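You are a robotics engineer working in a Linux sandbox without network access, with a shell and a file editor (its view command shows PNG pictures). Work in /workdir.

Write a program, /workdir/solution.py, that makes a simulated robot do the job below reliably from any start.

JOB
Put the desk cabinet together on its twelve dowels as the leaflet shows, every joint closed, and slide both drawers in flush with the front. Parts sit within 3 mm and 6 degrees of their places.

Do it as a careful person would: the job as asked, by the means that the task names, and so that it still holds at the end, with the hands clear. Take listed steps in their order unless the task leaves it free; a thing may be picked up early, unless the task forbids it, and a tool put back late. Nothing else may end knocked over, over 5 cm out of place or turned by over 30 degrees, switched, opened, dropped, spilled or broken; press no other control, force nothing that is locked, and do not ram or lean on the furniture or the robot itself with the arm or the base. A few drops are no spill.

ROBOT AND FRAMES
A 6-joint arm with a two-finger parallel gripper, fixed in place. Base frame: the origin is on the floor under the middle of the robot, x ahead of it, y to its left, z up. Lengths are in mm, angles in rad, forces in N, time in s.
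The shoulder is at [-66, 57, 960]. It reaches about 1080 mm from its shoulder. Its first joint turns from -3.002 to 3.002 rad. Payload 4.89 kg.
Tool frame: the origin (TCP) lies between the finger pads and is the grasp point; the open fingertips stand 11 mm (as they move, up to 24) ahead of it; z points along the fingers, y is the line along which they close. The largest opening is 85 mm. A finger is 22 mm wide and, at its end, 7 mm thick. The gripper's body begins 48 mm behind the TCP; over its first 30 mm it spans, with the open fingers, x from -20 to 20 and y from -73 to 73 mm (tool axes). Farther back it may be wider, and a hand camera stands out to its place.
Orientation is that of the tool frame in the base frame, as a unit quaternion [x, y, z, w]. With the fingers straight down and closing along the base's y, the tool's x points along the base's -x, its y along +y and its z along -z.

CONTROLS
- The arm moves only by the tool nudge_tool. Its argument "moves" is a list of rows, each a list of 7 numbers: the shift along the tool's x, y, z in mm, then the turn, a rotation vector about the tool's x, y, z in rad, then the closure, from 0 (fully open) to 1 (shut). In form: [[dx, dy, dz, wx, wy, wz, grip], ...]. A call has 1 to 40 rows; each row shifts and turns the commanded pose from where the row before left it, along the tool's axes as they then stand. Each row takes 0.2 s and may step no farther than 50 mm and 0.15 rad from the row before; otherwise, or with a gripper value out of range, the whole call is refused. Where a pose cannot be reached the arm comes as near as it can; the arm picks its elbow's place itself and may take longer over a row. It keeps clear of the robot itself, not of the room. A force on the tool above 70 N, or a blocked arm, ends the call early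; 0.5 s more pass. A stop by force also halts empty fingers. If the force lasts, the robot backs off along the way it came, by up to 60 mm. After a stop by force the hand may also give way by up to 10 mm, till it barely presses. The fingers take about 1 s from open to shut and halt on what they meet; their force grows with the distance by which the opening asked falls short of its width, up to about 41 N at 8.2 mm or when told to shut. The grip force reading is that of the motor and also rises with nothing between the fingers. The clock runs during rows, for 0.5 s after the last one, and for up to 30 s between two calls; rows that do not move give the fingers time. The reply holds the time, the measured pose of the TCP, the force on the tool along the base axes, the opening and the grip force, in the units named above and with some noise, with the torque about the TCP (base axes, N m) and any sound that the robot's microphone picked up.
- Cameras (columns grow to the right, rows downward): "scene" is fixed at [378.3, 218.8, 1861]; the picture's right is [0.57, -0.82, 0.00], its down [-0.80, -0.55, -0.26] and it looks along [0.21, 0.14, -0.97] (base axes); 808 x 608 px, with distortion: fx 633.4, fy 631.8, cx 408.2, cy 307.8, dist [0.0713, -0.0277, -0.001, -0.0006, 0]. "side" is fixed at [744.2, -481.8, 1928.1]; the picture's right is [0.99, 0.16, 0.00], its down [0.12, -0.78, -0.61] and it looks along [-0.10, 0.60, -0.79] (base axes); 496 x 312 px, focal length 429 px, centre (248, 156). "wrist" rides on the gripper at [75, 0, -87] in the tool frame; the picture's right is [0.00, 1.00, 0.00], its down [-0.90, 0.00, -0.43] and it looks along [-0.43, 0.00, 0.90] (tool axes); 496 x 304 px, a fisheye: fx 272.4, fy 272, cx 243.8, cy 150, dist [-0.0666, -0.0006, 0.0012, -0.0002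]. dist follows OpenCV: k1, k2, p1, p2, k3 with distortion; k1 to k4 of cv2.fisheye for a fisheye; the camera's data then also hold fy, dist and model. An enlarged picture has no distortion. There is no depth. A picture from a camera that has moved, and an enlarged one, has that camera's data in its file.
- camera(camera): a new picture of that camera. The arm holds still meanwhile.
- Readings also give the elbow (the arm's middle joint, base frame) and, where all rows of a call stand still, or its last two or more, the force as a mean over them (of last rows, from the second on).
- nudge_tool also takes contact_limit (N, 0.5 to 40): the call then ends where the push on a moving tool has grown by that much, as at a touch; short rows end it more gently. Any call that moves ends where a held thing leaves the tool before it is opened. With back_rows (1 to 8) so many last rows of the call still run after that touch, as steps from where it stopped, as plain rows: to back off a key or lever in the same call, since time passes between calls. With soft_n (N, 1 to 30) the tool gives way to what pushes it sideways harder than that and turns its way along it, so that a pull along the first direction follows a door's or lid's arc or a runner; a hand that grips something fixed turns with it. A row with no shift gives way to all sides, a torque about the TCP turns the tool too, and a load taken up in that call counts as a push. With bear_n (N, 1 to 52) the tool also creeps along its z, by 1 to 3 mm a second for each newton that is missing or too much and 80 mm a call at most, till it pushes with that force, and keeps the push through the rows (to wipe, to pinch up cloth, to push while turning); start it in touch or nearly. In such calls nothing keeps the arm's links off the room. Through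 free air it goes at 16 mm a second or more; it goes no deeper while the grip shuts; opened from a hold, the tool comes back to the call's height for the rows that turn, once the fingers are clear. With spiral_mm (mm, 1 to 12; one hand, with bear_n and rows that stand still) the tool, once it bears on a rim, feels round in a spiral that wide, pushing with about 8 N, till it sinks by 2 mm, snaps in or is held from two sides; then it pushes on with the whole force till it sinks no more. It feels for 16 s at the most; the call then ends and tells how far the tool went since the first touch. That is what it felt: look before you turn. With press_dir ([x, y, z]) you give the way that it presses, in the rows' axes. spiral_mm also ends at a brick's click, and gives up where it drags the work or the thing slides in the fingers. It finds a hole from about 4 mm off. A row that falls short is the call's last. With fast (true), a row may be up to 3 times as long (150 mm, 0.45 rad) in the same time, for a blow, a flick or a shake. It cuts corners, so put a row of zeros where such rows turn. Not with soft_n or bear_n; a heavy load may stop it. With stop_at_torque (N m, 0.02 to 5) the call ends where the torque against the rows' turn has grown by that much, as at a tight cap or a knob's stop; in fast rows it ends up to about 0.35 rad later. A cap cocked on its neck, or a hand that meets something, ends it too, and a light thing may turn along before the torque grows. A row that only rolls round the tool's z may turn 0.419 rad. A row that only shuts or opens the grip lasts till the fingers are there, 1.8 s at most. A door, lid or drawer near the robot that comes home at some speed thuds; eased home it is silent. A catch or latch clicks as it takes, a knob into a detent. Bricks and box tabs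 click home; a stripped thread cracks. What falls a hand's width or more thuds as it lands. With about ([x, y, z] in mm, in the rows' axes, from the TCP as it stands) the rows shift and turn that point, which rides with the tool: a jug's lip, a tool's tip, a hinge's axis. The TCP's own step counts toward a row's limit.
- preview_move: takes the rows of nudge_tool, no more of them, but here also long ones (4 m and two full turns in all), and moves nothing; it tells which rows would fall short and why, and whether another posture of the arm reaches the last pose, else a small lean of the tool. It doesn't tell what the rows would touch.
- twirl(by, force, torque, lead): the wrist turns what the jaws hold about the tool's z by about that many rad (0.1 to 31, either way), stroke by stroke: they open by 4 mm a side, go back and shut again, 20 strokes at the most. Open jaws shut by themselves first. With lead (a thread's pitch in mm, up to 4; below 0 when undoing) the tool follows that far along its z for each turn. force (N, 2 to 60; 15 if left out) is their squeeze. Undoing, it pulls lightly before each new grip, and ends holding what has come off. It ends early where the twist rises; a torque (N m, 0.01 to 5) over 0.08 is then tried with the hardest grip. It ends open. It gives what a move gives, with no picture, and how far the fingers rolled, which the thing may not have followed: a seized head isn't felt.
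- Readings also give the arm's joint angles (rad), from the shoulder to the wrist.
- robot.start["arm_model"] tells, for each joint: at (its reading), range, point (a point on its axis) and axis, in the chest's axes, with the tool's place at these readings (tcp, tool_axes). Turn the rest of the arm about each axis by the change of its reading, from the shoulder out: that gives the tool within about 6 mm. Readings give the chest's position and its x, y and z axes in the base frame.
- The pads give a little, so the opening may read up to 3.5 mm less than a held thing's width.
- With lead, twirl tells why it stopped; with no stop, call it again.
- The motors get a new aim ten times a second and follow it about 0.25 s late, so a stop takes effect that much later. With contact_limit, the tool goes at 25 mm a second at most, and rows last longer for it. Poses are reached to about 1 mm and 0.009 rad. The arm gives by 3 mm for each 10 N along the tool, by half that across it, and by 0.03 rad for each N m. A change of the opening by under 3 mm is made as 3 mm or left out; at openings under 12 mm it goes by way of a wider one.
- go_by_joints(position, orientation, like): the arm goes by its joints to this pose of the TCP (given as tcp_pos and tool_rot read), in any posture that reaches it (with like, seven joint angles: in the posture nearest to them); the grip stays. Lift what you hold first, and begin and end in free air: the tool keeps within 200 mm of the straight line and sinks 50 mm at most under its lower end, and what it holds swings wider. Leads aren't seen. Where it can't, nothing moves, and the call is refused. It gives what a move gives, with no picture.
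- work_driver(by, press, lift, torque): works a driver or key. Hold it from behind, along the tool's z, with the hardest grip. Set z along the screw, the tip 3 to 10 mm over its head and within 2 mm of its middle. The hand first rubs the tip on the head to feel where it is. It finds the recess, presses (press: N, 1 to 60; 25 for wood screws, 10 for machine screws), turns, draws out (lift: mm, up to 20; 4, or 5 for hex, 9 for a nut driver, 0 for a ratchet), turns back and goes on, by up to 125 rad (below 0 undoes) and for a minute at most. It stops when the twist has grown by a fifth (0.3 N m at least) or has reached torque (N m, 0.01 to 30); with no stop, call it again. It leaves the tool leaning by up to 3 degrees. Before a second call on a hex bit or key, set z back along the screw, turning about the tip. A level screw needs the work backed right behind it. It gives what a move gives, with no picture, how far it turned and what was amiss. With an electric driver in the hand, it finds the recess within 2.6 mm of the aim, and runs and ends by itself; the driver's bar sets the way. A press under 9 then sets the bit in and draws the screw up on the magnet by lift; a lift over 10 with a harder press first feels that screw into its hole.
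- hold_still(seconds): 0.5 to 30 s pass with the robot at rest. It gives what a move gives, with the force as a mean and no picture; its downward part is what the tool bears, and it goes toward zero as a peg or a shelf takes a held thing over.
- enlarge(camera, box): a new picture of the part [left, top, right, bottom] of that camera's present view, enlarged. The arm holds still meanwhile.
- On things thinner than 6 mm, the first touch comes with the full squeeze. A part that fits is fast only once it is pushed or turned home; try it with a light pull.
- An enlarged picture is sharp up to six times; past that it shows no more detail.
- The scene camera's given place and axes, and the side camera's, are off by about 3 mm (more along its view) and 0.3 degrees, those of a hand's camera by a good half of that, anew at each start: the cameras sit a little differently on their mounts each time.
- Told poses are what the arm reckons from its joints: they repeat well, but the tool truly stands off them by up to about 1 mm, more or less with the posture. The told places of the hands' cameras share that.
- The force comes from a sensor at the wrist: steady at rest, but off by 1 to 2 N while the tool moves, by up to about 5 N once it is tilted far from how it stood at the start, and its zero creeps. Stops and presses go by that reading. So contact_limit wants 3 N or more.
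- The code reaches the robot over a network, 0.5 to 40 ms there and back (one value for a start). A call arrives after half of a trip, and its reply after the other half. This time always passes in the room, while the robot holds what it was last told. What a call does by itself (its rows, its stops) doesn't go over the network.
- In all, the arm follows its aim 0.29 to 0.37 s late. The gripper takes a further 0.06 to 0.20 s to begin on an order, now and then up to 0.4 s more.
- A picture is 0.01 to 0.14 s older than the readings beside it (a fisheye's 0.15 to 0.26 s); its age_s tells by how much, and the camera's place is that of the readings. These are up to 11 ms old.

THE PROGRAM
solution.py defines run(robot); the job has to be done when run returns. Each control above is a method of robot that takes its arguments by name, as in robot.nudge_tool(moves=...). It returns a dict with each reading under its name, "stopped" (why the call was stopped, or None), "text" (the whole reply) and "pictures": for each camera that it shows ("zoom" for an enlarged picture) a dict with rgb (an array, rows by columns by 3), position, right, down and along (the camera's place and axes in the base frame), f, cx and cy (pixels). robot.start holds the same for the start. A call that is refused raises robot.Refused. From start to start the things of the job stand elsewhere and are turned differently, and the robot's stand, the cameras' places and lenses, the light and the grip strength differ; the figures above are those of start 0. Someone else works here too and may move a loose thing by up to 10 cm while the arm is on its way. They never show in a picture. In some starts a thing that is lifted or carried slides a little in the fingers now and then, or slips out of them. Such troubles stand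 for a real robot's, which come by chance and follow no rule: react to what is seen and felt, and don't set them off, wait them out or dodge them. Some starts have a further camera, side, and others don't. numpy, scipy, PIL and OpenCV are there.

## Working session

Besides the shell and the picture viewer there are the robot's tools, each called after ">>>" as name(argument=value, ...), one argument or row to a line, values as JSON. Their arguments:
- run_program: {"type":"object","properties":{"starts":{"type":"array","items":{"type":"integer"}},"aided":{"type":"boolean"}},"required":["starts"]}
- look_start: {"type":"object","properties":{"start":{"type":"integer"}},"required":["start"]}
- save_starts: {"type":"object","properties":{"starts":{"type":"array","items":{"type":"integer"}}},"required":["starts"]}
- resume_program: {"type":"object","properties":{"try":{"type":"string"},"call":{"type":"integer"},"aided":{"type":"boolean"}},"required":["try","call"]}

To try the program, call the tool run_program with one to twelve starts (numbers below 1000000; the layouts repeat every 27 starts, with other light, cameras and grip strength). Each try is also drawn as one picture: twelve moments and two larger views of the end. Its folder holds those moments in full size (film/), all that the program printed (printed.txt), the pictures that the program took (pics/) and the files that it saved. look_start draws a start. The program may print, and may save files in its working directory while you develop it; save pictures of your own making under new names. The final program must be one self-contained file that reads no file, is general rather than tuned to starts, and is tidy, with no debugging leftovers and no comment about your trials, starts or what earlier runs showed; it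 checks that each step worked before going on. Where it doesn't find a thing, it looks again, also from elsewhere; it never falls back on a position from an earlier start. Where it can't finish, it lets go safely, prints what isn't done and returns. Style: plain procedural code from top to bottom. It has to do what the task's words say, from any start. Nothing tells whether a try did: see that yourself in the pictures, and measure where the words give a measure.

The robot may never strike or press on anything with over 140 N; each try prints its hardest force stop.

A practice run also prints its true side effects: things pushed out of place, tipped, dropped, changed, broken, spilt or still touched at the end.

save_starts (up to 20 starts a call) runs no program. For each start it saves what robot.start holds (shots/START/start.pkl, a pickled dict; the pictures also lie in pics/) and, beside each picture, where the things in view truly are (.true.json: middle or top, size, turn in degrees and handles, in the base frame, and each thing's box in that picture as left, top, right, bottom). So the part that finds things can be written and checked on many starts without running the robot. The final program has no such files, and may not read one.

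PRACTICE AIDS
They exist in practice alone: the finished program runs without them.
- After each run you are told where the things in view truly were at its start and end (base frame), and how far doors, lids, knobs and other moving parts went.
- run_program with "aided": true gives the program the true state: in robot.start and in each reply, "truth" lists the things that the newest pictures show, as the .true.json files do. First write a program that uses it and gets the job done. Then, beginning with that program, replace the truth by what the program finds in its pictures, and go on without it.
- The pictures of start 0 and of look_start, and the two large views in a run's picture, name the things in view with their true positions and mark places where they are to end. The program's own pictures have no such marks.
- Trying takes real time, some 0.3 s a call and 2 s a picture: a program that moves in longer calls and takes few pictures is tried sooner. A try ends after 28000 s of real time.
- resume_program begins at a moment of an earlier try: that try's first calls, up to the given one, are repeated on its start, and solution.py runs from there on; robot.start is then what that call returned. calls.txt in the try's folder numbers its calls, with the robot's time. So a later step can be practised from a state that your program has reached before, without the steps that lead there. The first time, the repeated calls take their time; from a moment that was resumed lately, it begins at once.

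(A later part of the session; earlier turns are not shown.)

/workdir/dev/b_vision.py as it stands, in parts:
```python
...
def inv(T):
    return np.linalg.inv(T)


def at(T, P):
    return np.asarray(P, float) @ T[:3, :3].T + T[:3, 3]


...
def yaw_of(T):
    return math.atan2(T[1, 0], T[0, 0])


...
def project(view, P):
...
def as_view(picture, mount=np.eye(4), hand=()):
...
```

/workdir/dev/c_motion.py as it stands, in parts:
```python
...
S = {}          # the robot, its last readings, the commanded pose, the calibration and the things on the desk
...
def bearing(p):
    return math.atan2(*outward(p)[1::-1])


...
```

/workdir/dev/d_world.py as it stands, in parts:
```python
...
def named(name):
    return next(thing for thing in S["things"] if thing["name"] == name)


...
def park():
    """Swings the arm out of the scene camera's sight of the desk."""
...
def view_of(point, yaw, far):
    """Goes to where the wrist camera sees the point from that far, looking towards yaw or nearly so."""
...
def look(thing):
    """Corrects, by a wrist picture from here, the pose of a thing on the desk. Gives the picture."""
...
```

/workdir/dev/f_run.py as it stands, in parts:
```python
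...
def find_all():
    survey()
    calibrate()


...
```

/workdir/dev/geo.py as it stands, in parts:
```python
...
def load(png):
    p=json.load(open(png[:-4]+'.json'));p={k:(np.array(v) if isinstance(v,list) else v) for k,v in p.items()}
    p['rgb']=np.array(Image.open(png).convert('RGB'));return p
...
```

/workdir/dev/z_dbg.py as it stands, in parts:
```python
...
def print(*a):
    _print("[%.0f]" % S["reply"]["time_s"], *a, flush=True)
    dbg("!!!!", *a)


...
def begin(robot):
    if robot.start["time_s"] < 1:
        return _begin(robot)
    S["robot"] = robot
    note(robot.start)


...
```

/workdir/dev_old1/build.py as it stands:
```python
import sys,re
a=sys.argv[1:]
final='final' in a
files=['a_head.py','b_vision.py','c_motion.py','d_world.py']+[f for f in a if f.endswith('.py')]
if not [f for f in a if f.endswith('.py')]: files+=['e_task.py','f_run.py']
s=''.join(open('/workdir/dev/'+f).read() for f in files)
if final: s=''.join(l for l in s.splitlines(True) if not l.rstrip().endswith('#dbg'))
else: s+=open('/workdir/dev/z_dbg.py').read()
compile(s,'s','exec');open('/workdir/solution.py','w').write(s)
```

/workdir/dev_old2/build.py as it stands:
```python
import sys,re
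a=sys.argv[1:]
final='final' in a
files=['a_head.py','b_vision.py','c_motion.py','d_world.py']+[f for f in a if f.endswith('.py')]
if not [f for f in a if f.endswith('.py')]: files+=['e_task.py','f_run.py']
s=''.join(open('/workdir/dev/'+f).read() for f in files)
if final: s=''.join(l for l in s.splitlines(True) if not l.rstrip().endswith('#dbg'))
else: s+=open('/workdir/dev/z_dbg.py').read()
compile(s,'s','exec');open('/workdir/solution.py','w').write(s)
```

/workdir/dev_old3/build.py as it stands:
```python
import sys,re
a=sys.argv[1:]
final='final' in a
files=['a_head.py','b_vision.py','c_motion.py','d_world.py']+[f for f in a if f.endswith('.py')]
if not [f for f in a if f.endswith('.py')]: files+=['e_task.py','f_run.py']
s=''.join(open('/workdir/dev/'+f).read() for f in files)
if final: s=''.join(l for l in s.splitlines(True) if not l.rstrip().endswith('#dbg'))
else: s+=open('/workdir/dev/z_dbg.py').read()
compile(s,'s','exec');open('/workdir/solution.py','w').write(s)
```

```bash
cd /workdir; cat dev/a_head.py dev/e_task.py | tail -c +29001
```

```text
cabinet_will_do(known(base), drawers_too):
            return
        survey()
        path = cabinet_path(lambda T: cabinet_will_do(T, drawers_too, 14))
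        if path is not None:
            slide_cabinet(path)
            continue
        loose = [thing for thing in S["things"] if not thing["host"] and (thing["shape"] is DRAWER or thing["shape"] is TOP)]
        nearest = min(loose, key=lambda thing: np.linalg.norm((known(thing) - base["T"])[:2, 3]))
        if not drawers_too or not move_thing(nearest, lambda: np.linalg.norm((nearest["T"] - base["T"])[:2, 3]) > 320):
            return


# ---------------------------------------------------------------- getting at a thing that lies badly

def within_grasp(thing):
    return any(grips_for(thing, rest, False) for rest in rests_of(thing["shape"]))


def clear_round(thing):
    """Moves a neighbour that keeps the hand from the thing. Tells whether there is one."""
    if within_grasp(thing):
        return False
    for other in sorted(neighbours(thing, "holds"), key=lambda other: np.linalg.norm((other["T"] - known(thing))[:2, 3]))[:3]:
        T, other["T"] = other["T"], None
        helps = within_grasp(thing)
        other["T"] = T
        if helps and move_thing(other, lambda: within_grasp(thing)):
            return True
    return False


def tray_under(thing):
    """The drawer or top into which the thing has fallen beyond the fingers' grasp, or may have, if it is seen nowhere. Else None."""
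    if thing["host"] or thing["shape"] is DRAWER or "holds" not in thing["shape"]:
        return None
    if thing["T"] is None:
        points, margin = thing["trail"], 0.6 * PATCH
    else:
        points, margin = middle_of(thing["shape"], thing["T"])[None], 0.0
    trays = []
    for tray in neighbours(thing, "tips") if points is not None else []:
        box = corners(solids(tray["shape"], np.eye(4), margin))[:, :2]
        inside = at(inv(tray["T"]), points)[:, :2]
        if ((inside > box.min(0)) & (inside < box.max(0))).all(1).any() and (tray["shape"] is DRAWER or not margin):
            trays.append(tray)
    return trays[S["troubles"] % len(trays)] if trays and (thing["T"] is None or not within_grasp(thing)) else None


def tip_out(thing, tray):
    """Tips the thing out of the tray, low over a free part of the desk, and puts the tray back."""
    def just_clear(T):
        return raised(T, S["desk"] + 14 - corners(solids(tray["shape"], T))[:, 2].min())

    def tipped_poses():
        lies = [raised(just_clear(step([0, 0, 0, *turn])), -S["desk"]) for turn in tray["shape"]["tips"]]
        spots = [[T for lie in lies for T in free_spots(tray, lie, solids(tray["shape"], tray["T"], 30), rim)] for rim in (60, 15)]
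        return [T for poses in spots for T in sorted(poses, key=lambda T: np.linalg.norm((T - tray["T"])[:2, 3]))]

    def tipping(T):
        back = unit(np.cross(T[:3, 2], UP)) * tilt_of(T)
        return [tool_for(just_clear(about(middle_of(tray["shape"], T), back * share) @ T)) for share in np.linspace(0.6, 0, 7)]

    trail = thing["trail"] if thing["T"] is None else tray["T"][None, :3, 3]
    if thing["T"] is not None:
        thing.update(host=tray["name"], seat=inv(tray["T"]) @ thing["T"])
    try:
        take(tray, tipped_poses(), LIFT)
    finally:
        thing.update(host=None, T=None, meant=None, trail=trail)
    tipped = next((T for T in tipped_poses() if best_goal([T], LIFT) is not None and reachable(np.array(tipping(T))).all()), None)
    if tipped is None:
        raise Trouble("the %s cannot be tipped" % tray["name"])
    dbg("tip out", tray["name"], "at", tipped[:3, 3], "lean %.0f" % math.degrees(math.pi - tilt_of(tool_for(tipped)))) #dbg
    thing["trail"] = np.concatenate([[np.r_[middle_of(tray["shape"], tipped)[:2], S["desk"]]], trail])
    travel(tool_at(within_reach(posture(raised(tipping(tipped)[0], 30)))))
    move(tipping(tipped), 15, rest=5)
    move([tool_at(within_reach(posture(raised(S["aim"], 70))))], 15, rest=5)
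    set_down(tray["T"])
    survey()


def fingers_at(point, yaw, lean):
    """The tool pose that puts the lowest corner of the shut fingers at the point."""
    return pointing_down(point, yaw, lean) @ shift(-11 if lean else 0, 0, -fingertip(0))


def contacts_for(thing, way, drag):
    """Points from which the fingertips can come at the thing, to push it along the way or to drag it by its top.

    A thing that stands as it should is only pushed, and only where it does not topple."""
    shape, T = thing["shape"], known(thing)
    box = corners(solids(whole(thing), T))
    middle, low = middle_of(shape, T), box[:, 2].min()
    fallen = "pinches" in shape and (shape is DOWEL or tilt_of(T) > 0.1)
    points = []
    if drag and fallen:
        points += [middle, *(middle + ([8 * way] if shape is DOWEL else 0.6 * (box[np.argsort(box @ way)[::-2]] - middle)))]
    for part in [] if drag else [corners([body]) for body in solids(shape, T)]:
        across = np.cross(way, part - middle)[:, 2]
        if (fallen or part[:, 2].max() - low < 0.7 * np.ptp(box @ way)) and across.min() < 0 < across.max():
            heights = {round(max(z - 8, low), 1) for z in (part[:, 2].max(), middle[2])[:1 + fallen]}
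            points += [np.r_[middle[:2], z] + way * (((part - middle) @ way).min() - 10) for z in sorted(heights, reverse=True)]
    return [point + aside * np.cross(UP, way) for aside in (0, -6, 6, -11, 11)[:5 if fallen else 1] for point in points]


def shove_starts(thing, way, drag):
    """The tool poses from which the shut fingers can move the thing along the way, the handiest first."""
    own, others = solids(whole(thing), known(thing)), bodies([thing])
    yaws = [bearing(known(thing)[:3, 3]) + turn for turn in sorted(np.arange(-5, 7) * math.pi / 6, key=abs)]
    yaws += [yaw_of(known(named("base"))) + k * QUARTER for k in range(4)]
    inward = -np.array(UP) if drag else way
    for point, lean, yaw in itertools.product(contacts_for(thing, way, drag), (0, 0.3, 0.6, 0.9), yaws):
        tools = np.array([fingers_at(point - back * inward, yaw, lean) for back in range(0, 30, 4)])
        tool = next((tool for tool in tools[reachable(tools, 4)] if hand_gap(tool, 0, own) > 4), None)
        if tool is not None and hand_gap(pose(14 * inward) @ tool, 0, own) < 0 and hand_gap(raised(tool, 5), 0, others) > LEAST_ROOM:
            yield tool


def shove(thing):
    """Pushes, hooks or drags a thing that no grip fits to where it is nearer or has more room. Tells whether there is a way to."""
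    now, others = known(thing), bodies([thing])
    points = points_on(whole(thing), now, 8)
    clearance = clearance_map(others)

    def drawback(by):
        return max(0, distance(points.mean(0) + by) - 800) + 1.5 * max(0, 70 - read_off(S["chart"], clearance, points + by).min())

    def helps(way, far):
        return drawback(way * far) < drawback(0) - 8 and all(gap(points + k * way + [0, 0, 2], others) > -1 for k in range(10, far + 10, 10))

    def has_room(tool, by, drag):
        path = [raised(tool, up) for up in (40, 20)] + [pose(k * by) @ raised(tool, -5 if drag else 5) for k in np.linspace(0, 1, 7)]
        return reachable(np.array(path), 4).all() and all(hand_gap(T, 0, others + desk_body()) > LEAST_ROOM for T in path)

    axes = list(now[:3, :3].T)
    if "pinches" in thing["shape"]:
        axes += [(known(named("base")) @ pose(yaw=k * math.pi / 6))[:3, 0] for k in range(6)]
    ways = [sign * unit(axis * [1, 1, 0]) for axis in axes if abs(axis[2]) < 0.5 for sign in (-1, 1)]
    strokes = [stroke for stroke in itertools.product(ways, (35,) if thing["shape"] is RACK else (35, 70, 110, 150)) if helps(*stroke)]
    strokes.sort(key=lambda stroke: drawback(stroke[0] * stroke[1]) + 0.1 * stroke[1])
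    for drag, (way, far) in itertools.product((False, True), strokes):
        tool = next((tool for tool in shove_starts(thing, way, drag) if has_room(tool, (far + 8) * way, drag)), None)
        if tool is not None:
            dbg("shove", thing["name"], way * far, "lean %.0f" % math.degrees(math.pi - tilt_of(tool)), "drag" * drag) #dbg
            thing.setdefault("home", now)
            S["grip"] = SHUT
            travel(raised(tool, 40))
            if touch(raised(tool, -14 if drag else -2), 4, 3):
                move([raised(S["aim"], -3 if drag else 1.5)])
            touch(pose((far + 8) * way) @ S["aim"], 10, 5)
            move([pose(-6 * way) @ raised(S["aim"], 5 * drag), pose(-6 * way) @ raised(S["aim"], 40)], 10)
            lose(thing, "was shoved")
            thing["trail"] = thing["trail"] + far / 2 * way
            survey()
            return True
    return False


def slide_off(thing):
    """Slides the cabinet away from a thing that lies on the desk close beside it, if there is a way to; the step then begins anew."""
    base, points = named("base"), points_on(thing["shape"], known(thing), 8)
    by_upright = not named("top")["host"] and any(guest["shape"] is UPRIGHT for guest in guests(base))
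    if thing["host"] or not by_upright or points[:, 2].min() > S["desk"] + 10 or gap(points, solids(BASE, known(base))) > 40:
        return
    drawers_too = cabinet_will_do(base["T"], True)
    path = cabinet_path(lambda T: gap(points, solids(BASE, T)) > 55 and cabinet_will_do(T, drawers_too, 3))
    if path is not None:
        slide_cabinet(path)
        raise Trouble("the %s lay too close to the cabinet" % thing["name"])


def bring_rack(thing):
    """Moves the rack nearer, if it is far off and the thing is a panel that does not lean on it. Tells whether it did."""
    rack = named("rack")
    if thing["shape"] is not PANEL or distance(known(rack)[:3, 3]) < 850:
        return False
    if not thing["host"] and gap(points_on(PANEL, known(thing), 8), solids(RACK, rack["T"])) < 3:
        return False
    return move_thing(rack, lambda: distance(rack["T"][:3, 3]) < 800) or shove(rack)


def take(thing, goals, way):
    """Picks the thing up with a grip that suits one of the goals. One that lies badly or out of reach is moved first."""
    def will_do():
        return plan(thing, goals, way)

    surveyed = False
    for _ in range(12):
        if thing is held():
            if best_goal(goals, way) is not None:
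                return
            if not surveyed:
                survey()
                surveyed = True
            if not move_thing(thing, will_do):
                break
            continue
        tray = tray_under(thing)
        grip = None if tray else will_do()
        if grip:
            pick(thing, grip)
        elif tray:
            tip_out(thing, tray)
        elif not surveyed:
            survey()
            surveyed = True
        elif not (bring_rack(thing) or move_thing(thing, will_do) or clear_round(thing) or not thing["host"] and shove(thing)):
            break
    slide_off(thing)
    raise Trouble("no way was found to take the %s" % thing["name"])


def push_home(point, above, force):
    """Presses with shut fingers on what stands about that far above the point. Gives how far above the point it ends."""
    options = []
    for lean in (0, 0.1, 0.2, 0.3, 0.45):
        for yaw in [yaw_of(S["aim"]) + math.pi] * (lean == 0) + [bearing(point) + turn for turn in (0, -0.8, 0.8)]:
            tool = fingers_at(point, yaw, lean)
            if reachable(raised(tool, above + 20), 4):
                options.append(tool)
    tool = next((T for T in options if hand_gap(raised(T, above + 8), 0, bodies()) > 3), None)
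    if tool is None:
        raise Trouble("the hand finds no room to press")
    high = raised(tool, above + 12)
    if np.linalg.norm((high - S["aim"])[:3, 3]) < 45 and np.linalg.norm(turn_of(inv(high) @ S["aim"])) < 0.3:
        move([high], 20)
    else:
        travel(high, 0)
    if S["grip"] != SHUT:
        set_grip(SHUT)
    if touch(raised(tool, -4), 4, 2) and S["tool"][2, 3] > tool[2, 3] + 0.6:
        dbg("  touch", round(S["tool"][2, 3] - tool[2, 3], 2)) #dbg
        press(force, tool[2, 3] - 0.2)
    left = S["tool"][2, 3] - tool[2, 3]
    dbg("  pressed", round(left, 2)) #dbg
    move([raised(tool, max(left, 0) + 12)], 15)
    return left
```

```bash
cd /workdir; cat dev/endchk.py; ls runs | tail -30; ls runs/034_start27 | head -20
```

```text
"""lines: start  base x y yaw | 3 uprights x y | panel x y | yellow x y | panel x y | teal x y | top x y"""
import sys,numpy as np
for l in sys.stdin:
    v=list(map(float,l.split())); s=int(v[0]); b=np.array(v[1:3]); a=np.radians(v[3]); P=np.array(v[4:]).reshape(-1,2)
    R=lambda a: np.array([[np.cos(a),-np.sin(a)],[np.sin(a),np.cos(a)]])
    Q=(P-b)@R(a)
    want=np.array([[np.round(q[0]/108)*108,0] for q in Q[:3]]+[[np.sign(Q[3][0])*54,54.9],[-54,-18.4],[np.sign(Q[5][0])*54,54.9],[54,-18.4],[0,0]])
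    E=Q-want; n=np.linalg.norm(E,axis=1)
    print(s,"uprights %.1f panels %.1f top %.1f"%(n[:3].max(),max(n[3],n[5]),n[7]),"yellow",E[4].round(1),"teal",E[6].round(1))
023_start11
023_start12
023_start13
023_start4
023_start7
023_start8
023_start9
024_start10
025_start13
026_start13
027_start13
028_start13
029_start13
030_start30
030_start34
030_start36
030_start39
031_start32
031_start33
032_start33
033_start61
033_start66
034_start27
034_start28
034_start29
034_start31
034_start35
034_start37
034_start38
034_start40
calls.txt
cases.pkl
f0052_001_dowel_block.jpg
f0062_002_held_dowel_9.jpg
f0062_003_base.jpg
f0081_004_dowel_block.jpg
f0091_005_held_dowel_10.jpg
f0091_006_base.jpg
f0110_007_dowel_block.jpg
f0120_008_held_dowel_11.jpg
f0120_009_base.jpg
f0140_010_dowel_block.jpg
f0150_011_held_dowel_5.jpg
f0150_012_base.jpg
f0169_013_dowel_block.jpg
f0180_014_held_dowel_12.jpg
f0180_015_base.jpg
f0207_016_dowel_block.jpg
f0218_017_held_dowel_6.jpg
f0218_018_base.jpg
```

```bash
cd /workdir; cat dev/z_dbg.py; grep -h TRUE runs/023_start0/printed.txt runs/023_start0/log.txt | head -40
```

```text
# ---- debugging
import pickle, time, os
np.set_printoptions(precision=1, suppress=True, linewidth=170)
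DBG = dict(n=0, t0=time.time(), calls=0, log=open("log.txt", "w") if os.path.basename(os.getcwd()) not in ("workdir", "dev") else None)
SHAPES = dict(BASE=BASE, UPRIGHT=UPRIGHT, PANEL=PANEL, TOP=TOP, DRAWER=DRAWER, DOWEL=DOWEL, HOLDER=HOLDER, RACK=RACK, LEAFLET=LEAFLET)
_print = print


def print(*a):
    _print("[%.0f]" % S["reply"]["time_s"], *a, flush=True)
    dbg("!!!!", *a)


def dbg(*a):
    _print("[%.0f]" % S["reply"]["time_s"], *a, flush=True, file=DBG["log"])


def dbg_move(reply, options):
    extra = [l for l in reply["text"].split("\n") if l.split(":")[0] not in ("time_s", "tcp_pos", "tool_rot", "contact_force", "moment", "gripper_width",
             "grasp_force", "joint angles", "elbow", "chest position", "chest axes", "mean force") and not l.startswith("joints allow") and "changed by as much" not in l]
    if extra:
        dbg("     mv", options, "p", S["tool"][:3, 3], "F", S["force"], "M", reply["moment"], "w", S["opening"], " / ".join(extra)[:230])


def dbg_fit(name, view, items, others=()):
    im = cv2.resize(view["rgb"], None, fx=1.5, fy=1.5, interpolation=cv2.INTER_CUBIC)
    for shape, T in items:
        p = edge_profiles(view, shape, T, others, 2)
        if p:
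            w, v = nearest_edge(p, offsets(p, T), 1.2)
            for q, x in zip(p["uv"], v):
                cv2.circle(im, tuple(int(a) for a in np.round(((q + 0.5) * 1.5 - 0.5) * 8)), 9, (0, 255, 0) if x > 0.4 else (255, 0, 0), -1, cv2.LINE_AA, 3)
    DBG["n"] += 1
    cv2.putText(im, "%d %s t=%.0f" % (DBG["n"], name, S["reply"]["time_s"]), (5, 22), 0, 0.7, (255, 255, 0), 2)
    cv2.imwrite("f%04d_%03d_%s.jpg" % (S["reply"]["time_s"], DBG["n"], name.replace(" ", "_")), im[..., ::-1], [cv2.IMWRITE_JPEG_QUALITY, 80])


def dbg_step(k, name, where):
    dbg("=== step", k, name, where, "real %.0f cpu %.0f" % (time.time() - DBG["t0"], time.process_time()))
    state = {key: v for key, v in S.items() if key not in ("robot", "reply", "grips")}
    state["things"] = [dict(t, shape=next(n for n, s in SHAPES.items() if s is t["shape"])) for t in S["things"]]
    small = lambda v: dict(v, img=v["img"][..., :1].astype(np.uint8), rgb=None)
    state["overview"] = small(S["overview"]); state["lens"] = dict(S["lens"], rgb=S["lens"]["rgb"][..., :1] * 0)
    if "chart" in S: state["chart"] = dict(x=S["chart"]["x"].astype(np.float32), y=S["chart"]["y"].astype(np.float32), desk=S["chart"]["desk"], cell=S["chart"]["cell"])
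    import gzip
    pickle.dump((k, state), gzip.open("state%02d_%.1f.pkl" % (k, S["reply"]["time_s"]), "wb", 1))


def load_state(path):
    import gzip
    k, state = pickle.load(gzip.open(path, "rb"))
    S.update(state, grips={})
    for t in S["things"]:
        t["shape"] = SHAPES[t["shape"]]
    return k


_begin = begin


def begin(robot):
    if robot.start["time_s"] < 1:
        return _begin(robot)
    S["robot"] = robot
    note(robot.start)


def dbg_resume(robot):
    if robot.start["time_s"] < 1:
        return 0
    k = load_state(open("/workdir/dev/resume.txt").read().strip())
    note(robot.start)
    S["adrift"] = True
    return k


def _record(function):
    def wrapped(*a):
        import sys
        view = function(*a)
        caller = sys._getframe(1)
        thing = caller.f_locals.get("thing")
        state = {key: S[key] for key in ("tool", "opening", "mount", "desk", "scene_error", "eye", "places", "aim") if key in S}
        state["things"] = [dict(t, shape=next(n for n, s in SHAPES.items() if s is t["shape"])) for t in S["things"]]
        small = dict(view, img=None, rgb=cv2.imencode(".png", view["rgb"])[1])
        with open("cases.pkl", "ab") as f:
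            pickle.dump(dict(t=S["reply"]["time_s"], caller=caller.f_code.co_name, name=thing["name"] if isinstance(thing, dict) else None, state=state, view=small), f)
        return view
    return wrapped


wrist_view, scene_view = _record(wrist_view), _record(scene_view)


def dbg_error(trouble):
    if not isinstance(trouble, Trouble):
        import traceback
        dbg(traceback.format_exc())


def dbg_final():
    robot, base = S["robot"], named("base")
    if "truth" not in robot.start or base["T"] is None:
        return
    seen = {}
    for p in [(-54, -60, 60), (54, -60, 60), (-54, 55, 60), (54, 55, 60), (-108, 0, 60), (108, 0, 60), (0, 0, 60)]:
        u, v = project(S["overview"], at(base["T"], p))
        for t in robot.enlarge(camera="scene", box=[int(u - 12), int(v - 9), int(u + 12), int(v + 9)]).get("truth", []):
            seen[t["name"], tuple(t["centre"])] = t
    b = [t for t in seen.values() if t["name"] == "cabinet base"]
    T = pose(np.r_[b[0]["centre"][:2], 740], yaw_of(base["T"])) if b else base["T"]
    lines = {}
    for key in sorted(seen):
        t = seen[key]
        lines.setdefault(t["name"], []).append("(%.0f %.0f %.0f y%.0f t%s)" % (*at(inv(T), t["centre"]), math.degrees(wrap(math.radians(t["yaw"]) - yaw_of(T), math.pi)), t.get("tilt")))
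    for name in lines:
        if "dowel" in name:
            print("TRUE", name, len(lines[name]), sorted(set(l.split()[2] for l in lines[name])))
        else:
            print("TRUE", name, " ".join(lines[name]))


_run = run


def run(robot):
    _run(robot)
    dbg_final()
[1178] TRUE beech dowel 11 ['24', '77']
[1178] TRUE cabinet base (0 0 10 y1 t0)
[1178] TRUE cabinet upright (-108 -0 51 y-0 t0) (1 -1 51 y1 t0) (108 1 51 y1 t0)
[1178] TRUE thin back panel (-53 55 46 y-0 t0)
[1178] !!!! TRUE beech dowel 11 ['24', '77']
[1178] !!!! TRUE cabinet base (0 0 10 y1 t0)
[1178] !!!! TRUE cabinet upright (-108 -0 51 y-0 t0) (1 -1 51 y1 t0) (108 1 51 y1 t0)
[1178] !!!! TRUE thin back panel (-53 55 46 y-0 t0)
```

```bash
cd /workdir; grep -l -i drawer shots/*/pics/*.true.json | head -20; python3 - <<'E'
import json,glob
for f in sorted(glob.glob('shots/*/pics/*.true.json'))+sorted(glob.glob('runs/*/pics/*.true.json')):
    d=json.load(open(f))
    L=d if isinstance(d,list) else d.get('things',d)
    for t in (L if isinstance(L,list) else L.values()):
        if 'rawer' in json.dumps(t): print(f,t)
E
```

```text
(no output)
```

```bash
cd /workdir; cat dev/build.py; cat dev/d_world.py | head -c 28000
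```

```text
import sys
a=sys.argv[1:]
final='final' in a
files=['a_head.py','b_vision.py','c_motion.py','d_world.py','e_task.py','f_run.py']
s=''.join(open('/workdir/dev/'+f).read() for f in files)
if final: s=''.join(l for l in s.splitlines(True) if not l.rstrip().endswith('#dbg'))
else: s+=''.join(open('/workdir/dev/'+f).read() for f in ['z_dbg.py']+[f for f in a if f.endswith('.py')])
compile(s,'s','exec');open('/workdir/solution.py','w').write(s)


# ---------------------------------------------------------------- the things on the desk
# A thing is a dict with its name, shape and pose T. One that sits in another (its host) or in the hand has its pose there as seat.
# A thing that is lost has no pose, only a trail: the places where it was last, or over which it was carried.
# If the hand itself left it somewhere, it also has the pose that was meant for it.

ROUGH = [5, 5, 2, 0.002, 0.002, 0.1]       # slacks for a fit: on the desk at an unknown height,
FLAT = [5, 5, 0.4, 0.002, 0.002, 0.1]      # on the measured desk,
PLAY = [1, 1, 0.3, 0.004, 0.004, 0.02]     # in a seat,
FREE = [5, 5, 5, 0.1, 0.1, 0.1]            # and lying anyhow
PATCH = 190.0                              # half the side of a patch of the desk that is searched in one picture


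def add_thing(name, shape, host=None, seat=None):
    S["things"].append(dict(name=name, shape=shape, T=None, trail=None, meant=None, host=host, seat=seat))


def named(name):
    return next(thing for thing in S["things"] if thing["name"] == name)


def guests(host):
    return [thing for thing in S["things"] if thing["host"] == host["name"]]


def held():
    return next((thing for thing in S["things"] if thing["host"] == "hand"), None)


def lost():
    return [thing for thing in S["things"] if not thing["host"] and thing["T"] is None]


def pose_of(thing):
    if thing["host"] == "hand":
        return S["tool"] @ thing["seat"]
    if not thing["host"]:
        return thing["T"]
    T = pose_of(named(thing["host"]))
    return None if T is None else T @ thing["seat"]


def known(thing):
    if pose_of(thing) is None:
        raise Trouble("the %s was not found" % thing["name"])
    return pose_of(thing)


def lose(thing, why, meant=None):
    """Forgets where the thing is, so that the next survey searches for it. Gives the trouble to raise."""
    here = pose_of(thing)[:3, 3]
    before = thing["T"][:3, 3] if thing is held() else here
    trail = np.linspace(here, before, 1 + round(np.linalg.norm((here - before)[:2]) / PATCH))
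    thing.update(trail=trail * [1, 1, 0] + [0, 0, S["desk"]], meant=meant, host=None, T=None)
    return Trouble("the %s %s" % (thing["name"], why))


def whole(host, but=()):
    """The shape of a thing together with what sits in it."""
    inside = [guest for guest in guests(host) if not any(guest is other for other in but)]
    seats = [guest["seat"][:3, 3] for guest in inside]
    even = all(any(np.linalg.norm(p * [-1, -1, 1] - q) < 3 for q in seats) for p in seats)
    return dict(joined([(host["shape"], np.eye(4))] + [(guest["shape"], guest["seat"]) for guest in inside]),
                period=host["shape"]["period"] if even else 2 * math.pi)


def bodies(but=(), grow=0.0):
    """The bodies of all things whose place is known, but for the given ones and what sits in them."""
    left_out = [thing["name"] for thing in but if thing]
    return [body for thing in S["things"] if thing["name"] not in left_out and thing["host"] not in left_out and pose_of(thing) is not None
            for body in solids(thing["shape"], pose_of(thing), grow)]


def in_the_way(thing):
    """The bodies that may hide the thing."""
    return bodies([thing, held()]) + (solids(whole(held()), pose_of(held()), 2) if held() else [])


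def desk_body():
    return [(shift(z=S["desk"]), np.array([330.0, -800, -50]), np.array([1500.0, 1300, 0]))]


def extent(thing, margin=0.0):
    return corners(solids(whole(thing), pose_of(thing), margin))


def middle_of(shape, T):
    box = corners(solids(shape, np.eye(4)))
    return at(T, (box.min(0) + box.max(0)) / 2)


def points_on(shape, T, pitch):
    return np.concatenate([at(place, surface([(lo, hi)], pitch)) for place, lo, hi in solids(shape, T)])


def rests_of(shape):
    return [step(rest) for rest in shape.get("rests", [STANDING])]


def flips_of(shape):
    return [about(middle_of(shape, np.eye(4)), math.pi * np.array(axis)) for axis in shape.get("flips", [])]


def rest_of(thing):
    """The number of the rest that comes nearest to how the thing lies."""
    return int(np.argmin([tilt_of(known(thing) @ inv(rest)) for rest in rests_of(thing["shape"])]))


def neighbours(thing, having):
    """The other things on the desk whose shapes have that entry."""
    return [other for other in S["things"] if other is not thing and not other["host"] and other["T"] is not None and having in other["shape"]]


def clearance_map(taken, rim=15):
    """For each place of the desk's chart: how far it lies, seen from above, from the bodies and from a rim along the desk's edge."""
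    chart = S["chart"]
    free = ~covered(chart, taken) & ndimage.binary_erosion(chart["desk"], iterations=round(rim / chart["cell"]))
    return cv2.distanceTransform(free.astype(np.uint8), cv2.DIST_L2, 5) * chart["cell"]


# ---------------------------------------------------------------- getting about

def ways_round(goal, height):
    """Routes to the goal, from the handiest on. A load goes over the desk, and round open drawers, as far as it can."""
    low = [route(S["aim"], goal, height + extra, radius) for extra, radius in ((0, 850), (0, 820), (15, 790), (15, 760), (40, 720))]
    if held():
        drawers = [body for other in neighbours(held(), "tips") if other["shape"] is DRAWER for body in solids(DRAWER, other["T"], 10)]
        clearance = clearance_map(drawers, 40)
        low.sort(key=lambda legs: sum(max(0, 30 - read_off(S["chart"], clearance, T[:3, 3])) for T in legs[1]) // 30)
    return low + [route(S["aim"], goal, height + 130, 720)]


def travel(goal, rest=3):
    """Goes to the goal over the top of everything on the desk, and clear of the leaflet."""
    load = held()
    points = np.concatenate([skin(85)[::7]] + ([points_on(whole(load), load["seat"], 25)] if load else []))
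    tops = [corners([body])[:, 2].max() for body in bodies([load, named("leaflet")])]
    tops += [S["desk"] + 75] + [S["desk"] + 135 for _ in lost()]
    between = [tool_at(q) for q in np.linspace(posture(S["aim"]), posture(goal), 7)]
    height = max(tops) + 18 + max([T[2, 3] - at(T, points)[:, 2].min() for T in between] + [fingertip(0)])
    others = bodies([load])
    for up, across, down in ways_round(goal, height):
        if all(gap(at(T, points), others) > 12 and gap(arm_balls(T), others, 62.0) > 0 for T in across[::2]):
            break
    if S["adrift"]:
        move([S["aim"]] + up + across, rest=1)
        anchor(S["aim"])
        up = across = []
    move(up + across + down, rest=rest)
    if np.linalg.norm((S["tool"] - goal)[:3, 3]) > 8:
        raise Trouble("the arm did not get to where it was sent")


def park():
    """Swings the arm out of the scene camera's sight of the desk."""
    eye = S["overview"]["T"][:3, 3]
    spots = np.array([[x, y, S["desk"]] for x in range(350, 1200, 60) for y in range(-250, 950, 60) if x + 0.9 * y > 680], float)
    rays = unit(spots - eye)
    now = posture(S["aim"])
    options = []
    for swing in (-1.3, -1.0, 1.3, 1.6):
        T = tool_at(np.array([swing, 400, 290, 0, 0, now[5] if held() else 0]))
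        clearance = np.linalg.norm(np.cross((arm_balls(T) - eye)[:, None], rays[None]), axis=2).min()
        options.append((min(clearance, 130) - 10 * abs(swing - now[0]), T))
    travel(max(options, key=lambda option: option[0])[1])


def view_of(point, yaw, far):
    """Goes to where the wrist camera sees the point from that far, looking towards yaw or nearly so."""
    others = bodies([held()]) + desk_body()
    load = points_on(whole(held()), held()["seat"], 15) if held() else np.zeros((1, 3))
    for more, turn, lean in itertools.product((0, 60, 130), (0, 0.35, -0.35, 0.8, -0.8), (0.25, 0)):
        T = viewpoint(point, yaw + turn, lean, far + more)
        if reachable(T) and min(hand_gap(T, S["opening"], others), gap(at(T, load), others)) > 15:
            return travel(T)
    raise Trouble("the hand finds no room to look")


# ---------------------------------------------------------------- finding things

LEANS = [(0, 0, 0)] + [(a * x, a * y, 0) for a in (0.25, 0.5, 0.75) for x, y in ((1, 0), (-1, 0), (0, 1), (0, -1))]


def search_desk(thing, chart):
    """The pose of a thing that stands anywhere on the desk between the other things, or None."""
    shape, others = whole(thing), bodies([thing])
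    found = candidates(chart, shape, chart["desk"] & ~covered(chart, bodies([thing], 6)), 3)
    best = max((fit([chart["view"]], shape, T, ROUGH, (6, 6, 0, 0, 0, 0.08), others) for _, T in found), key=trust)
    T = best[0]
    if shape["period"] > math.pi:
        view = scene_view(corners(solids(shape, T, 15)))
        T = max((fit([view], shape, T @ pose(yaw=yaw), ROUGH, (6, 6, 0, 0, 0, 0.05), others) for yaw in (0, math.pi)), key=trust)[0]
    dbg("  found", thing["name"], T[:3, 3], round(math.degrees(yaw_of(T))), round(best[1], 2), round(trust(best), 2)) #dbg
    return pose(np.r_[T[:2, 3], S["desk"]], yaw_of(T)) if trust(best) > 0.55 else None


def pass_over_known(view):
    """Marks the edges in a picture that the hand and the known things account for, so that a search passes them over."""
    fresh = np.ones(view["img"].shape[:2], np.float32)
    blanks = view["hand"] + (solids(whole(held()), pose_of(held()), 2) if held() else [])
    for thing in S["things"]:
        if thing["host"] or thing["T"] is None:
            continue
        if thing["shape"] is LEAFLET:
            blanks = blanks + solids(LEAFLET, thing["T"], 4)
        for m in fit_along(pose(thing["T"][:3, 3]), [view], whole(thing), thing["T"], ROUGH, None, bodies([thing]))[2]:
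            halves = m["normal"][:, ::-1] * [1, -1] * 2.2 * m["scale"]
            ends = np.round(np.stack([m["uv"] - halves, m["uv"] + halves], 1)).astype(np.int32)
            cv2.polylines(fresh, list(ends), False, 0, int(2 + 1.2 * m["scale"]))
    for box in (corners([body]) for body in blanks):
        if at(inv(view["T"]), box)[:, 2].min() > 5:
            cv2.fillConvexPoly(fresh, cv2.convexHull(np.round(project(view, box)).astype(np.int32)), 0)
    return dict(view, fresh=fresh)


def sight_axes(view, point):
    """A frame at the point whose z runs to the camera."""
    z = unit(view["T"][:3, 3] - point)
    x = unit(np.cross(Y, z))
    return pose(point, R=np.stack([x, np.cross(z, x), z], 1))


def on_top(shape, T, view, others):
    """The pose moved along the line of sight until it is neither in the other things nor mostly behind them."""
    eye, points = view["T"][:3, 3], points_on(shape, T, 8)
    way = unit(eye - middle_of(shape, T))
    for far in range(0, 130, 4):
        if gap(points + far * way, others) > -4 and hidden(eye, points + far * way, others).mean() < 0.6:
            return pose(far * way) @ T
    return T


def guesses(thing, view, spot):
    """How a lost thing may lie round the spot, going by one picture. Each guess has its evidence and its line of sight."""
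    shape, others = whole(thing), bodies([thing])
    chart = chart_of(view, S["desk"], spot - PATCH, spot + PATCH, 1.5, view["T"][:3, 3] - spot)
    free = read_off(S["chart"], S["chart"]["desk"], np.stack([chart["x"], chart["y"]], -1))
    rough = []
    for rest, lean in itertools.product(rests_of(thing["shape"]), LEANS if "rests" in thing["shape"] else LEANS[:1]):
        lie = step([0, 0, 0, *lean]) @ rest
        lie = raised(lie, corners(solids(shape, rest))[:, 2].min() - corners(solids(shape, lie))[:, 2].min())
        found = candidates(chart, dict(joined([(shape, lie)]), period=shape["period"]), free, 1 if any(lean) else 3)
        rough += [(merit * (1 if any(lean) else 1.2), T @ lie) for merit, T in found if merit > 0]
    rough = [T for _, T in sorted(rough, key=lambda pair: -pair[0])[:12]]
    rough += [T @ pose(yaw=math.pi) for T in rough[:2] if shape["period"] > math.pi]
    fits = []
    for T in rough:
        for start in (T, on_top(shape, T, view, others)):
            fits.append(fit_along(sight_axes(view, middle_of(shape, start)), [view], shape, start, FREE, (3, 3, 0, 0, 0, 0.05), others))
    fits = sorted((result for result in fits if trust(result) > 0.4), key=evidence, reverse=True) #dbg
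    for r in fits[:3]: dbg("    guess", thing["name"], middle_of(shape, r[0]), r[0][2, :3] * 100, round(r[1], 2), round(trust(r), 2), round(evidence(r))) #dbg
    dbg_fit("guess " + thing["name"], view, [(shape, r[0]) for r in fits[:1]], others) #dbg
    return [dict(T=result[0], evidence=evidence(result), axes=sight_axes(view, middle_of(shape, result[0]))) for result in fits if trust(result) > 0.4]


def right_way_up(shape, T):
    """The same pose of the shape, flipped to come nearest to one of its rests."""
    T = min((T @ flip for flip in [np.eye(4)] + flips_of(shape)), key=lambda T: min(tilt_of(T @ inv(rest)) for rest in rests_of(shape)))
    x = unit(np.cross(UP, T[:3, 2]) + [1e-6, 0, 0])
    return pose(T[:3, 3], R=np.stack([x, np.cross(T[:3, 2], x), T[:3, 2]], 1)) if shape is DOWEL else T


def levelled(thing, T):
    """The pose near T in which the thing lies exactly in one of its rests, on whatever is beneath it."""
    shape = thing["shape"]
    middle, floor = middle_of(shape, T), S["desk"]
    for body in bodies([thing, held()]):
        top = corners([body])[:, 2].max()
        if floor < top < middle[2] + 1 and gap(np.r_[middle[:2], top - 1][None], [body]) < 0:
            floor = top
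    rest = min(rests_of(shape), key=lambda rest: tilt_of(T @ inv(rest)))
    return pose(np.r_[middle[:2], floor], yaw_of(T @ inv(rest))) @ pose(-middle_of(shape, rest) * [1, 1, 0]) @ rest


def fit_rack(rack, T, views):
    """Fits the rack by itself from near T, and then its panels, which can slide along their slots and lean in them.

    Gives the fit of the whole. If that is good, the panels keep their new seats."""
    others, panels = in_the_way(rack), guests(rack)
    seats = [panel["seat"] for panel in panels]

    def hiding(but=None):
        return others + [body for panel in panels if panel is not but for body in solids(PANEL, T @ panel["seat"], 1)]

    def fit_in_slot(panel):
        slot = T @ pose(RACK_SEATS[int(panel["seat"][1, 3] > 0)])
        lean = math.atan(panel["seat"][2, 1] / panel["seat"][1, 1])
        starts = [slot @ step([0, 0, 0, turn - lean, 0, 0]) @ inv(slot) @ T @ panel["seat"] for turn in (0, -RACK_PLAY, RACK_PLAY)]
        slack, span, front = [5, 0.5, 0.3, 0.02, 0.004, 0.004], (28, 0, 0, 0.02, 0, 0), hiding(panel) + solids(RACK, T)
        seen, score, matches = max((fit_along(slot, views, PANEL, start, slack, span, front) for start in starts), key=evidence)
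        dbg("    in rack", panel["name"], (inv(T) @ seen @ inv(panel["seat"]))[:3, 3], 1000 * turn_of(inv(T) @ seen @ inv(panel["seat"])), round(score, 2)) #dbg
        if score > 0.5:
            panel["seat"] = inv(T) @ seen
        return score > 0.45 or not matches

    for span in ((16, 16, 0, 0, 0, 0.1), None):
        alone = fit(views, RACK, T, PLAY, span, hiding())
        T = alone[0]
        missing = [panel for panel in panels if not fit_in_slot(panel)]
    dbg("    rack alone", round(trust(alone), 2), round(evidence(alone))) #dbg
    if len(missing) == 1 and trust(alone) > 0.72 and evidence(alone) > 35 * len(views):
        missing[0].update(host=None, T=T @ missing[0]["seat"])
        raise lose(missing[0], "is not in the rack")
    result = fit(views, whole(rack), T, FLAT, None, others)
    if result[1] < 0.6:
        for panel, seat in zip(panels, seats):
            panel["seat"] = seat
    return result


def inspect(thing, guessed):
    """Looks from two sides at the place of these guesses. Gives how far the best fit can be trusted, and its pose."""
    shape, others = whole(thing), in_the_way(thing)
    spot = guessed[0]["axes"][:3, 3]
    views = []
    for turn in (0.9, -0.9):
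        thing["T"] = guessed[0]["T"]
        try:
            view_of(spot, bearing(spot) + turn, 250)
        finally:
            thing["T"] = None
        views.append(pass_over_known(wrist_view(corners(solids(shape, guessed[0]["T"], 28)))))
    fits = []
    for guess in guessed[:8]:
        result = [guess["T"]]
        for span in ((4, 4, 22, 0, 0, 0), (1.5, 1.5, 3, 0.12, 0.12, 0.04), None):
            result = fit_along(pose(middle_of(shape, result[0]), R=guess["axes"][:3, :3]), views, shape, result[0], FREE, span, others)
        fits.append(result)
    best = max(fits, key=evidence)
    if thing["shape"] is RACK and guests(thing) and trust(best) < 0.75:
        best = max(best, fit_rack(thing, pose(np.r_[best[0][:2, 3], S["desk"]], yaw_of(best[0])), views), key=trust)
        shape = whole(thing)
    dbg("    inspected", thing["name"], middle_of(shape, best[0]), best[0][2, :3] * 100, round(best[1], 2), round(trust(best), 2), [round(evidence(r)) for r in fits]) #dbg
    for view in views: dbg_fit("inspect " + thing["name"], view, [(shape, best[0])], others) #dbg
    T = right_way_up(thing["shape"], best[0])
    level, box = levelled(thing, T), corners(solids(shape, np.eye(4)))
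    flat = fit_along(pose(level[:3, 3]), views, shape, level, FLAT, (3, 3, 0, 0, 0, 0.08), others)
    dbg("    level", middle_of(shape, flat[0]), round(flat[1], 2), round(trust(flat), 2), round(evidence(flat)), round(np.abs(at(level, box) - at(T, box)).max(), 1)) #dbg
    sure = max(trust(result) * min(1.0, evidence(result) / 28) for result in (flat, best))
    if evidence(flat) > 0.85 * evidence(best) > 0:
        return sure, levelled(thing, flat[0])
    return sure, level if np.abs(at(level, box) - at(T, box)).max() < 2.2 else T


def hunt(thing):
    """Searches for a lost thing where it was left, then patch by patch, first along its trail, with both cameras."""
    if thing["meant"] is not None:
        middle = middle_of(thing["shape"], thing["meant"])
        sure, T = inspect(thing, [dict(T=about(middle, 0.6 * np.array(lean)) @ thing["meant"], axes=pose(middle)) for lean in LEANS[:5]])
        if sure > 0.48:
            return T
    desk = np.array([(x, y, S["desk"]) for x in range(350, 1200, 240) for y in range(-450, 1000, 240)], float)
    desk = desk[read_off(S["chart"], ndimage.binary_dilation(S["chart"]["desk"], iterations=20), desk)]
    best = (0.55 if S["troubles"] < 3 else 0.45, None)
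    for spots, close in itertools.product([desk] if thing["trail"] is None else [thing["trail"], desk], (False, True)):
        guessed = []
        if not close:
            park()
        for spot in spots:
            patch = spot + np.array([(x, y, 0) for x in (-150, 150) for y in (-150, 150)])
            if close:
                view_of(spot, bearing(spot), 360)
            guessed += guesses(thing, pass_over_known(wrist_view(patch) if close else scene_view(patch)), spot)
        guessed.sort(key=lambda guess: -guess["evidence"])
        for _ in range(min(len(guessed), 4, 1 + len(spots))):
            near = [np.linalg.norm((guess["axes"] - guessed[0]["axes"])[:3, 3]) < 45 for guess in guessed]
            if guessed:
                best = max(best, inspect(thing, list(itertools.compress(guessed, near))), key=lambda found: found[0])
            if best[0] > (0.6 if close else 0.7):
                return best[1]
            guessed = [guess for guess, tried in zip(guessed, near) if not tried]
    return best[1]


def still_there(thing, view):
    result = fit_along(pose(thing["T"][:3, 3]), [view], whole(thing), thing["T"], ROUGH, (4, 4, 0, 0, 0, 0.03), bodies([thing]))
    dbg("  check", thing["name"], result[0][:3, 3] - thing["T"][:3, 3], round(result[1], 2)) #dbg
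    return result[1] > 0.6 or not result[2]


def survey():
    """Checks in a scene picture where the things on the desk are, and searches for those that are not there."""
    park()
    S["overview"] = view = scene_view()
    S["chart"] = desk_map(view, S["desk"])
    for thing in S["things"]:
        if not thing["host"] and thing["T"] is not None:
            if not still_there(thing, view) and not still_there(thing, scene_view(extent(thing, 25))):
                lose(thing, "has moved")
    for thing in lost():
        if thing["trail"] is None:
            thing["T"] = search_desk(thing, S["chart"])
    for thing in lost():
        thing["T"] = hunt(thing)


def calibrate():
    """Looks at the base from several sides and solves for the wrist camera's true mount and the desk's height."""
    base = named("base")
    rough = T = known(base)
    sights = []
    for yaw, lean, far in [(0, 0.5, 270), (1.3, 0.3, 300), (2.4, 0, 270), (0.6, 0, 300), (-1.3, 0.3, 300), (-2.6, 0, 270)]:
        travel(viewpoint(at(T, (0, 0, BASE_TOP)), bearing(T[:3, 3]) + yaw, lean, far))
        view = wrist_view(corners(solids(BASE, T, 14)))
        seen, score, matches = fit([view], BASE, T, [5, 5, 5, 0.02, 0.02, 0.1], (14, 14, 6, 0, 0, 0.03), bodies([base]))
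        dbg("cal", seen[:3, 3], turn_of(seen) * 1000, round(score, 2)) #dbg
        if score < 0.65 or np.linalg.norm(seen[:2, 3] - T[:2, 3]) > (12 if sights else 20):
            base.update(T=None, trail=None)
            raise Trouble("the base is not where it was seen")
        sights += matches
        T = pose(seen[:3, 3], yaw_of(seen))

    def misfit(x):
        place = T @ step([x[0], x[1], x[2], 0, 0, x[3]])
        errors = [x[4:] / np.repeat([0.7, 0.0012], 3)]
        for m in sights:
            view = dict(m["view"], T=m["view"]["T"] @ step(x[4:]))
            errors.append(np.sqrt(m["vote"]) * dot(project(view, at(place, m["P"])) - m["uv"], m["normal"]))
        return np.concatenate(errors)

    x = optimize.least_squares(misfit, np.zeros(10), x_scale="jac").x
    if np.sqrt(np.mean(misfit(x) ** 2)) > 1.2:
        base.update(T=None, trail=None)
        raise Trouble("the pictures of the base do not agree")
    base["T"] = T @ step([x[0], x[1], x[2], 0, 0, x[3]])
    S.update(mount=step(x[4:]), desk=base["T"][2, 3], scene_error=pose(base["T"][:3, 3] - rough[:3, 3]))
    for thing in S["things"]:
        if thing["T"] is not None and thing is not base:
            thing["T"] = S["scene_error"] @ thing["T"]
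    dbg("calibrated", base["T"][:3, 3], math.degrees(yaw_of(base["T"])), x[4:7], x[7:] * 1000, "rms", np.sqrt(np.mean(misfit(x) ** 2))) #dbg


def look(thing):
    """Corrects, by a wrist picture from here, the pose of a thing on the desk. Gives the picture."""
    view = wrist_view(extent(thing, 14))
    shifty = [guest for guest in guests(thing) if "tips" in thing["shape"] or thing["shape"] is BASE and guest["shape"] in (PANEL, DRAWER)]
    shape = whole(thing, shifty)
    others = in_the_way(thing) + [body for guest in shifty for body in solids(guest["shape"], pose_of(guest), 1)]
    score = -1.0
    for span, gain in ((None, 0), ((4, 4, 0, 0, 0, 0.03), 0.03), ((24, 24, 0, 0, 0, 0.2), 0.08)):
        if score + 2.5 * gain < 1:
            tried = fit_along(pose(np.r_[thing["T"][:2, 3], S["desk"]]), [view], shape, thing["T"], FLAT, span, others)
            dbg("  look", thing["name"], tried[0][:3, 3] - thing["T"][:3, 3], round(1000 * yaw_of(tried[0] @ inv(thing["T"]))), round(tried[1], 2)) #dbg
            if tried[1] > score + gain:
                T, score, _ = tried
    if thing["shape"] is RACK and guests(thing) and score < 0.72:
        T, score = max((T, score), fit_rack(thing, thing["T"], [view])[:2], key=lambda found: found[1])
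        shape = whole(thing) #dbg
        dbg("  rack and panels", T[:3, 3] - thing["T"][:3, 3], round(score, 2)) #dbg
    dbg_fit(thing["name"], view, [(shape, T)], others) #dbg
    if score < (0.5 if shifty and "tips" in thing["shape"] else 0.58):
        raise lose(thing, "is not where it was seen")
    thing["T"] = pose(np.r_[T[:2, 3], thing["T"][2, 3]], yaw_of(T @ inv(thing["T"]))) @ pose(R=thing["T"][:3, :3])
    return view


def look_in_seat(thing, view, slack=PLAY, span=(2, 2, 0, 0, 0, 0.03)):
    """Corrects the pose of a thing in its host by a picture. Tells whether the picture shows it there."""
    T, score, _ = fit([view], thing["shape"], pose_of(thing), slack, span, in_the_way(thing))
    dbg("  seat", thing["name"], (inv(pose_of(thing)) @ T)[:3, 3], 1000 * turn_of(inv(pose_of(thing)) @ T), round(score, 2)) #dbg
    if score > 0.5:
        change = inv(named(thing["host"])["T"]) @ T @ inv(thing["seat"])
        for part in [thing] + [other for other in guests(named(thing["host"])) if other.get("stands on") == thing["name"]]:
            part["seat"] = change @ part["seat"]
    return score > 0.5


def look_at_parts(host, parts, view, span=(2, 2, 0, 0, 0, 0.03)):
    """Corrects by a picture how the host itself stands, and then these parts, which have play in it."""
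    others = in_the_way(host) + [body for guest in guests(host) for body in solids(guest["shape"], pose_of(guest))]
    T, score, _ = fit([view], host["shape"], host["T"], PLAY, None, others)
    dbg("  base alone", (inv(host["T"]) @ T)[:3, 3], round(1000 * yaw_of(inv(host["T"]) @ T)), round(score, 2)) #dbg
    if score > 0.5:
        host["T"] = pose(np.r_[T[:2, 3], S["desk"]], yaw_of(T))
    for part in parts:
        look_in_seat(part, view, span=span)


def edge_on(thing):
    """Whether the held thing is a panel between the pads, of which the wrist camera sees only the edges."""
    return thing["shape"] is PANEL and thing["grip"]["width"] < 10


def look_in_hand(least=0.7):
    """Corrects how the held thing sits in the fingers; it may have slid along the pads or turned between them.

    Gives False for a panel that seems to have done so, by a score under the least; a picture of its edges does not tell how."""
    thing = held()
    view = wrist_view(extent(thing, 10))
    T, closing = view["tool"] @ thing["seat"], view["tool"][:3, 1]
    level = unit(np.cross(UP, closing))
    pads = pose(at(view["tool"], (0, 0, 12)), R=np.stack([level, closing, np.cross(level, closing)], 1))
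    shape, across = (HELD_DOWEL, 0) if thing["shape"] is DOWEL else (HELD_PANEL, 0) if edge_on(thing) else (whole(thing), 1)
    sag = 0.02 if thing["shape"] is DRAWER else 0.004
    score = -1.0
    for slide, swing, gain in ((0, 0, 0), (26, 0.02, 0.05), (9, 0.25, 0.06), (26, 0.6, 0.15))[:1 if edge_on(thing) else 4]:
        if score + 2.5 * gain < 1:
            slack = [0.1 + 2 * across, 0.3, 2, sag, 0.05, 0.004] if slide else [0.1 + 0.3 * across, 0.3, 0.4, sag, 0.01, 0.004]
            tried = fit_along(pads, [view], shape, T, slack, ((4 + 20 * swing) * across, 0, slide, 0, swing, 0) if slide else None, bodies([thing]))
            dbg("  in hand", thing["name"], (inv(pads) @ tried[0] @ inv(T) @ pads)[:3, 3], 1000 * turn_of(inv(pads) @ tried[0] @ inv(T) @ pads), round(tried[1], 2)) #dbg
            if tried[1] > score + 1.6 * gain:
                seen, score, _ = tried
    dbg_fit("held " + thing["name"], view, [(shape, seen)], bodies([thing])) #dbg
    if score > 0.45:
        thing["seat"] = inv(view["tool"]) @ seen
    return score > least or not edge_on(thing)
```

```bash
cd /workdir; cat > dev/t_size.py <<'E'


def run(robot):
    begin(robot)
    find_all()
    for name in ("base", "drawer 1", "drawer 2", "top"):
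        thing = named(name)
        try:
            for turn in (0.6, -0.6):
                view_of(at(thing["T"], (0, 0, 25)), bearing(thing["T"][:3, 3]) + turn, 250)
                look(thing)
        except Trouble as t:
            print(t)
            continue
        view = as_view(robot.camera(camera="wrist")["pictures"]["wrist"])
        park()
        u, v = project(S["overview"], at(inv(S["scene_error"]) @ thing["T"], (0, 0, 25)))
        for t in robot.enlarge(camera="scene", box=[int(u - 16), int(v - 12), int(u + 16), int(v + 12)]).get("truth", []):
            if np.linalg.norm(np.array(t["centre"][:2]) - thing["T"][:2, 3]) < 30:
                print(name, t, "IN MODEL", np.round(at(inv(thing["T"]), t["centre"]), 2).tolist(), "yaw", round(math.degrees(yaw_of(thing["T"])), 1))
E
python3 dev/build.py t_size.py
```

```text
(no output)
```

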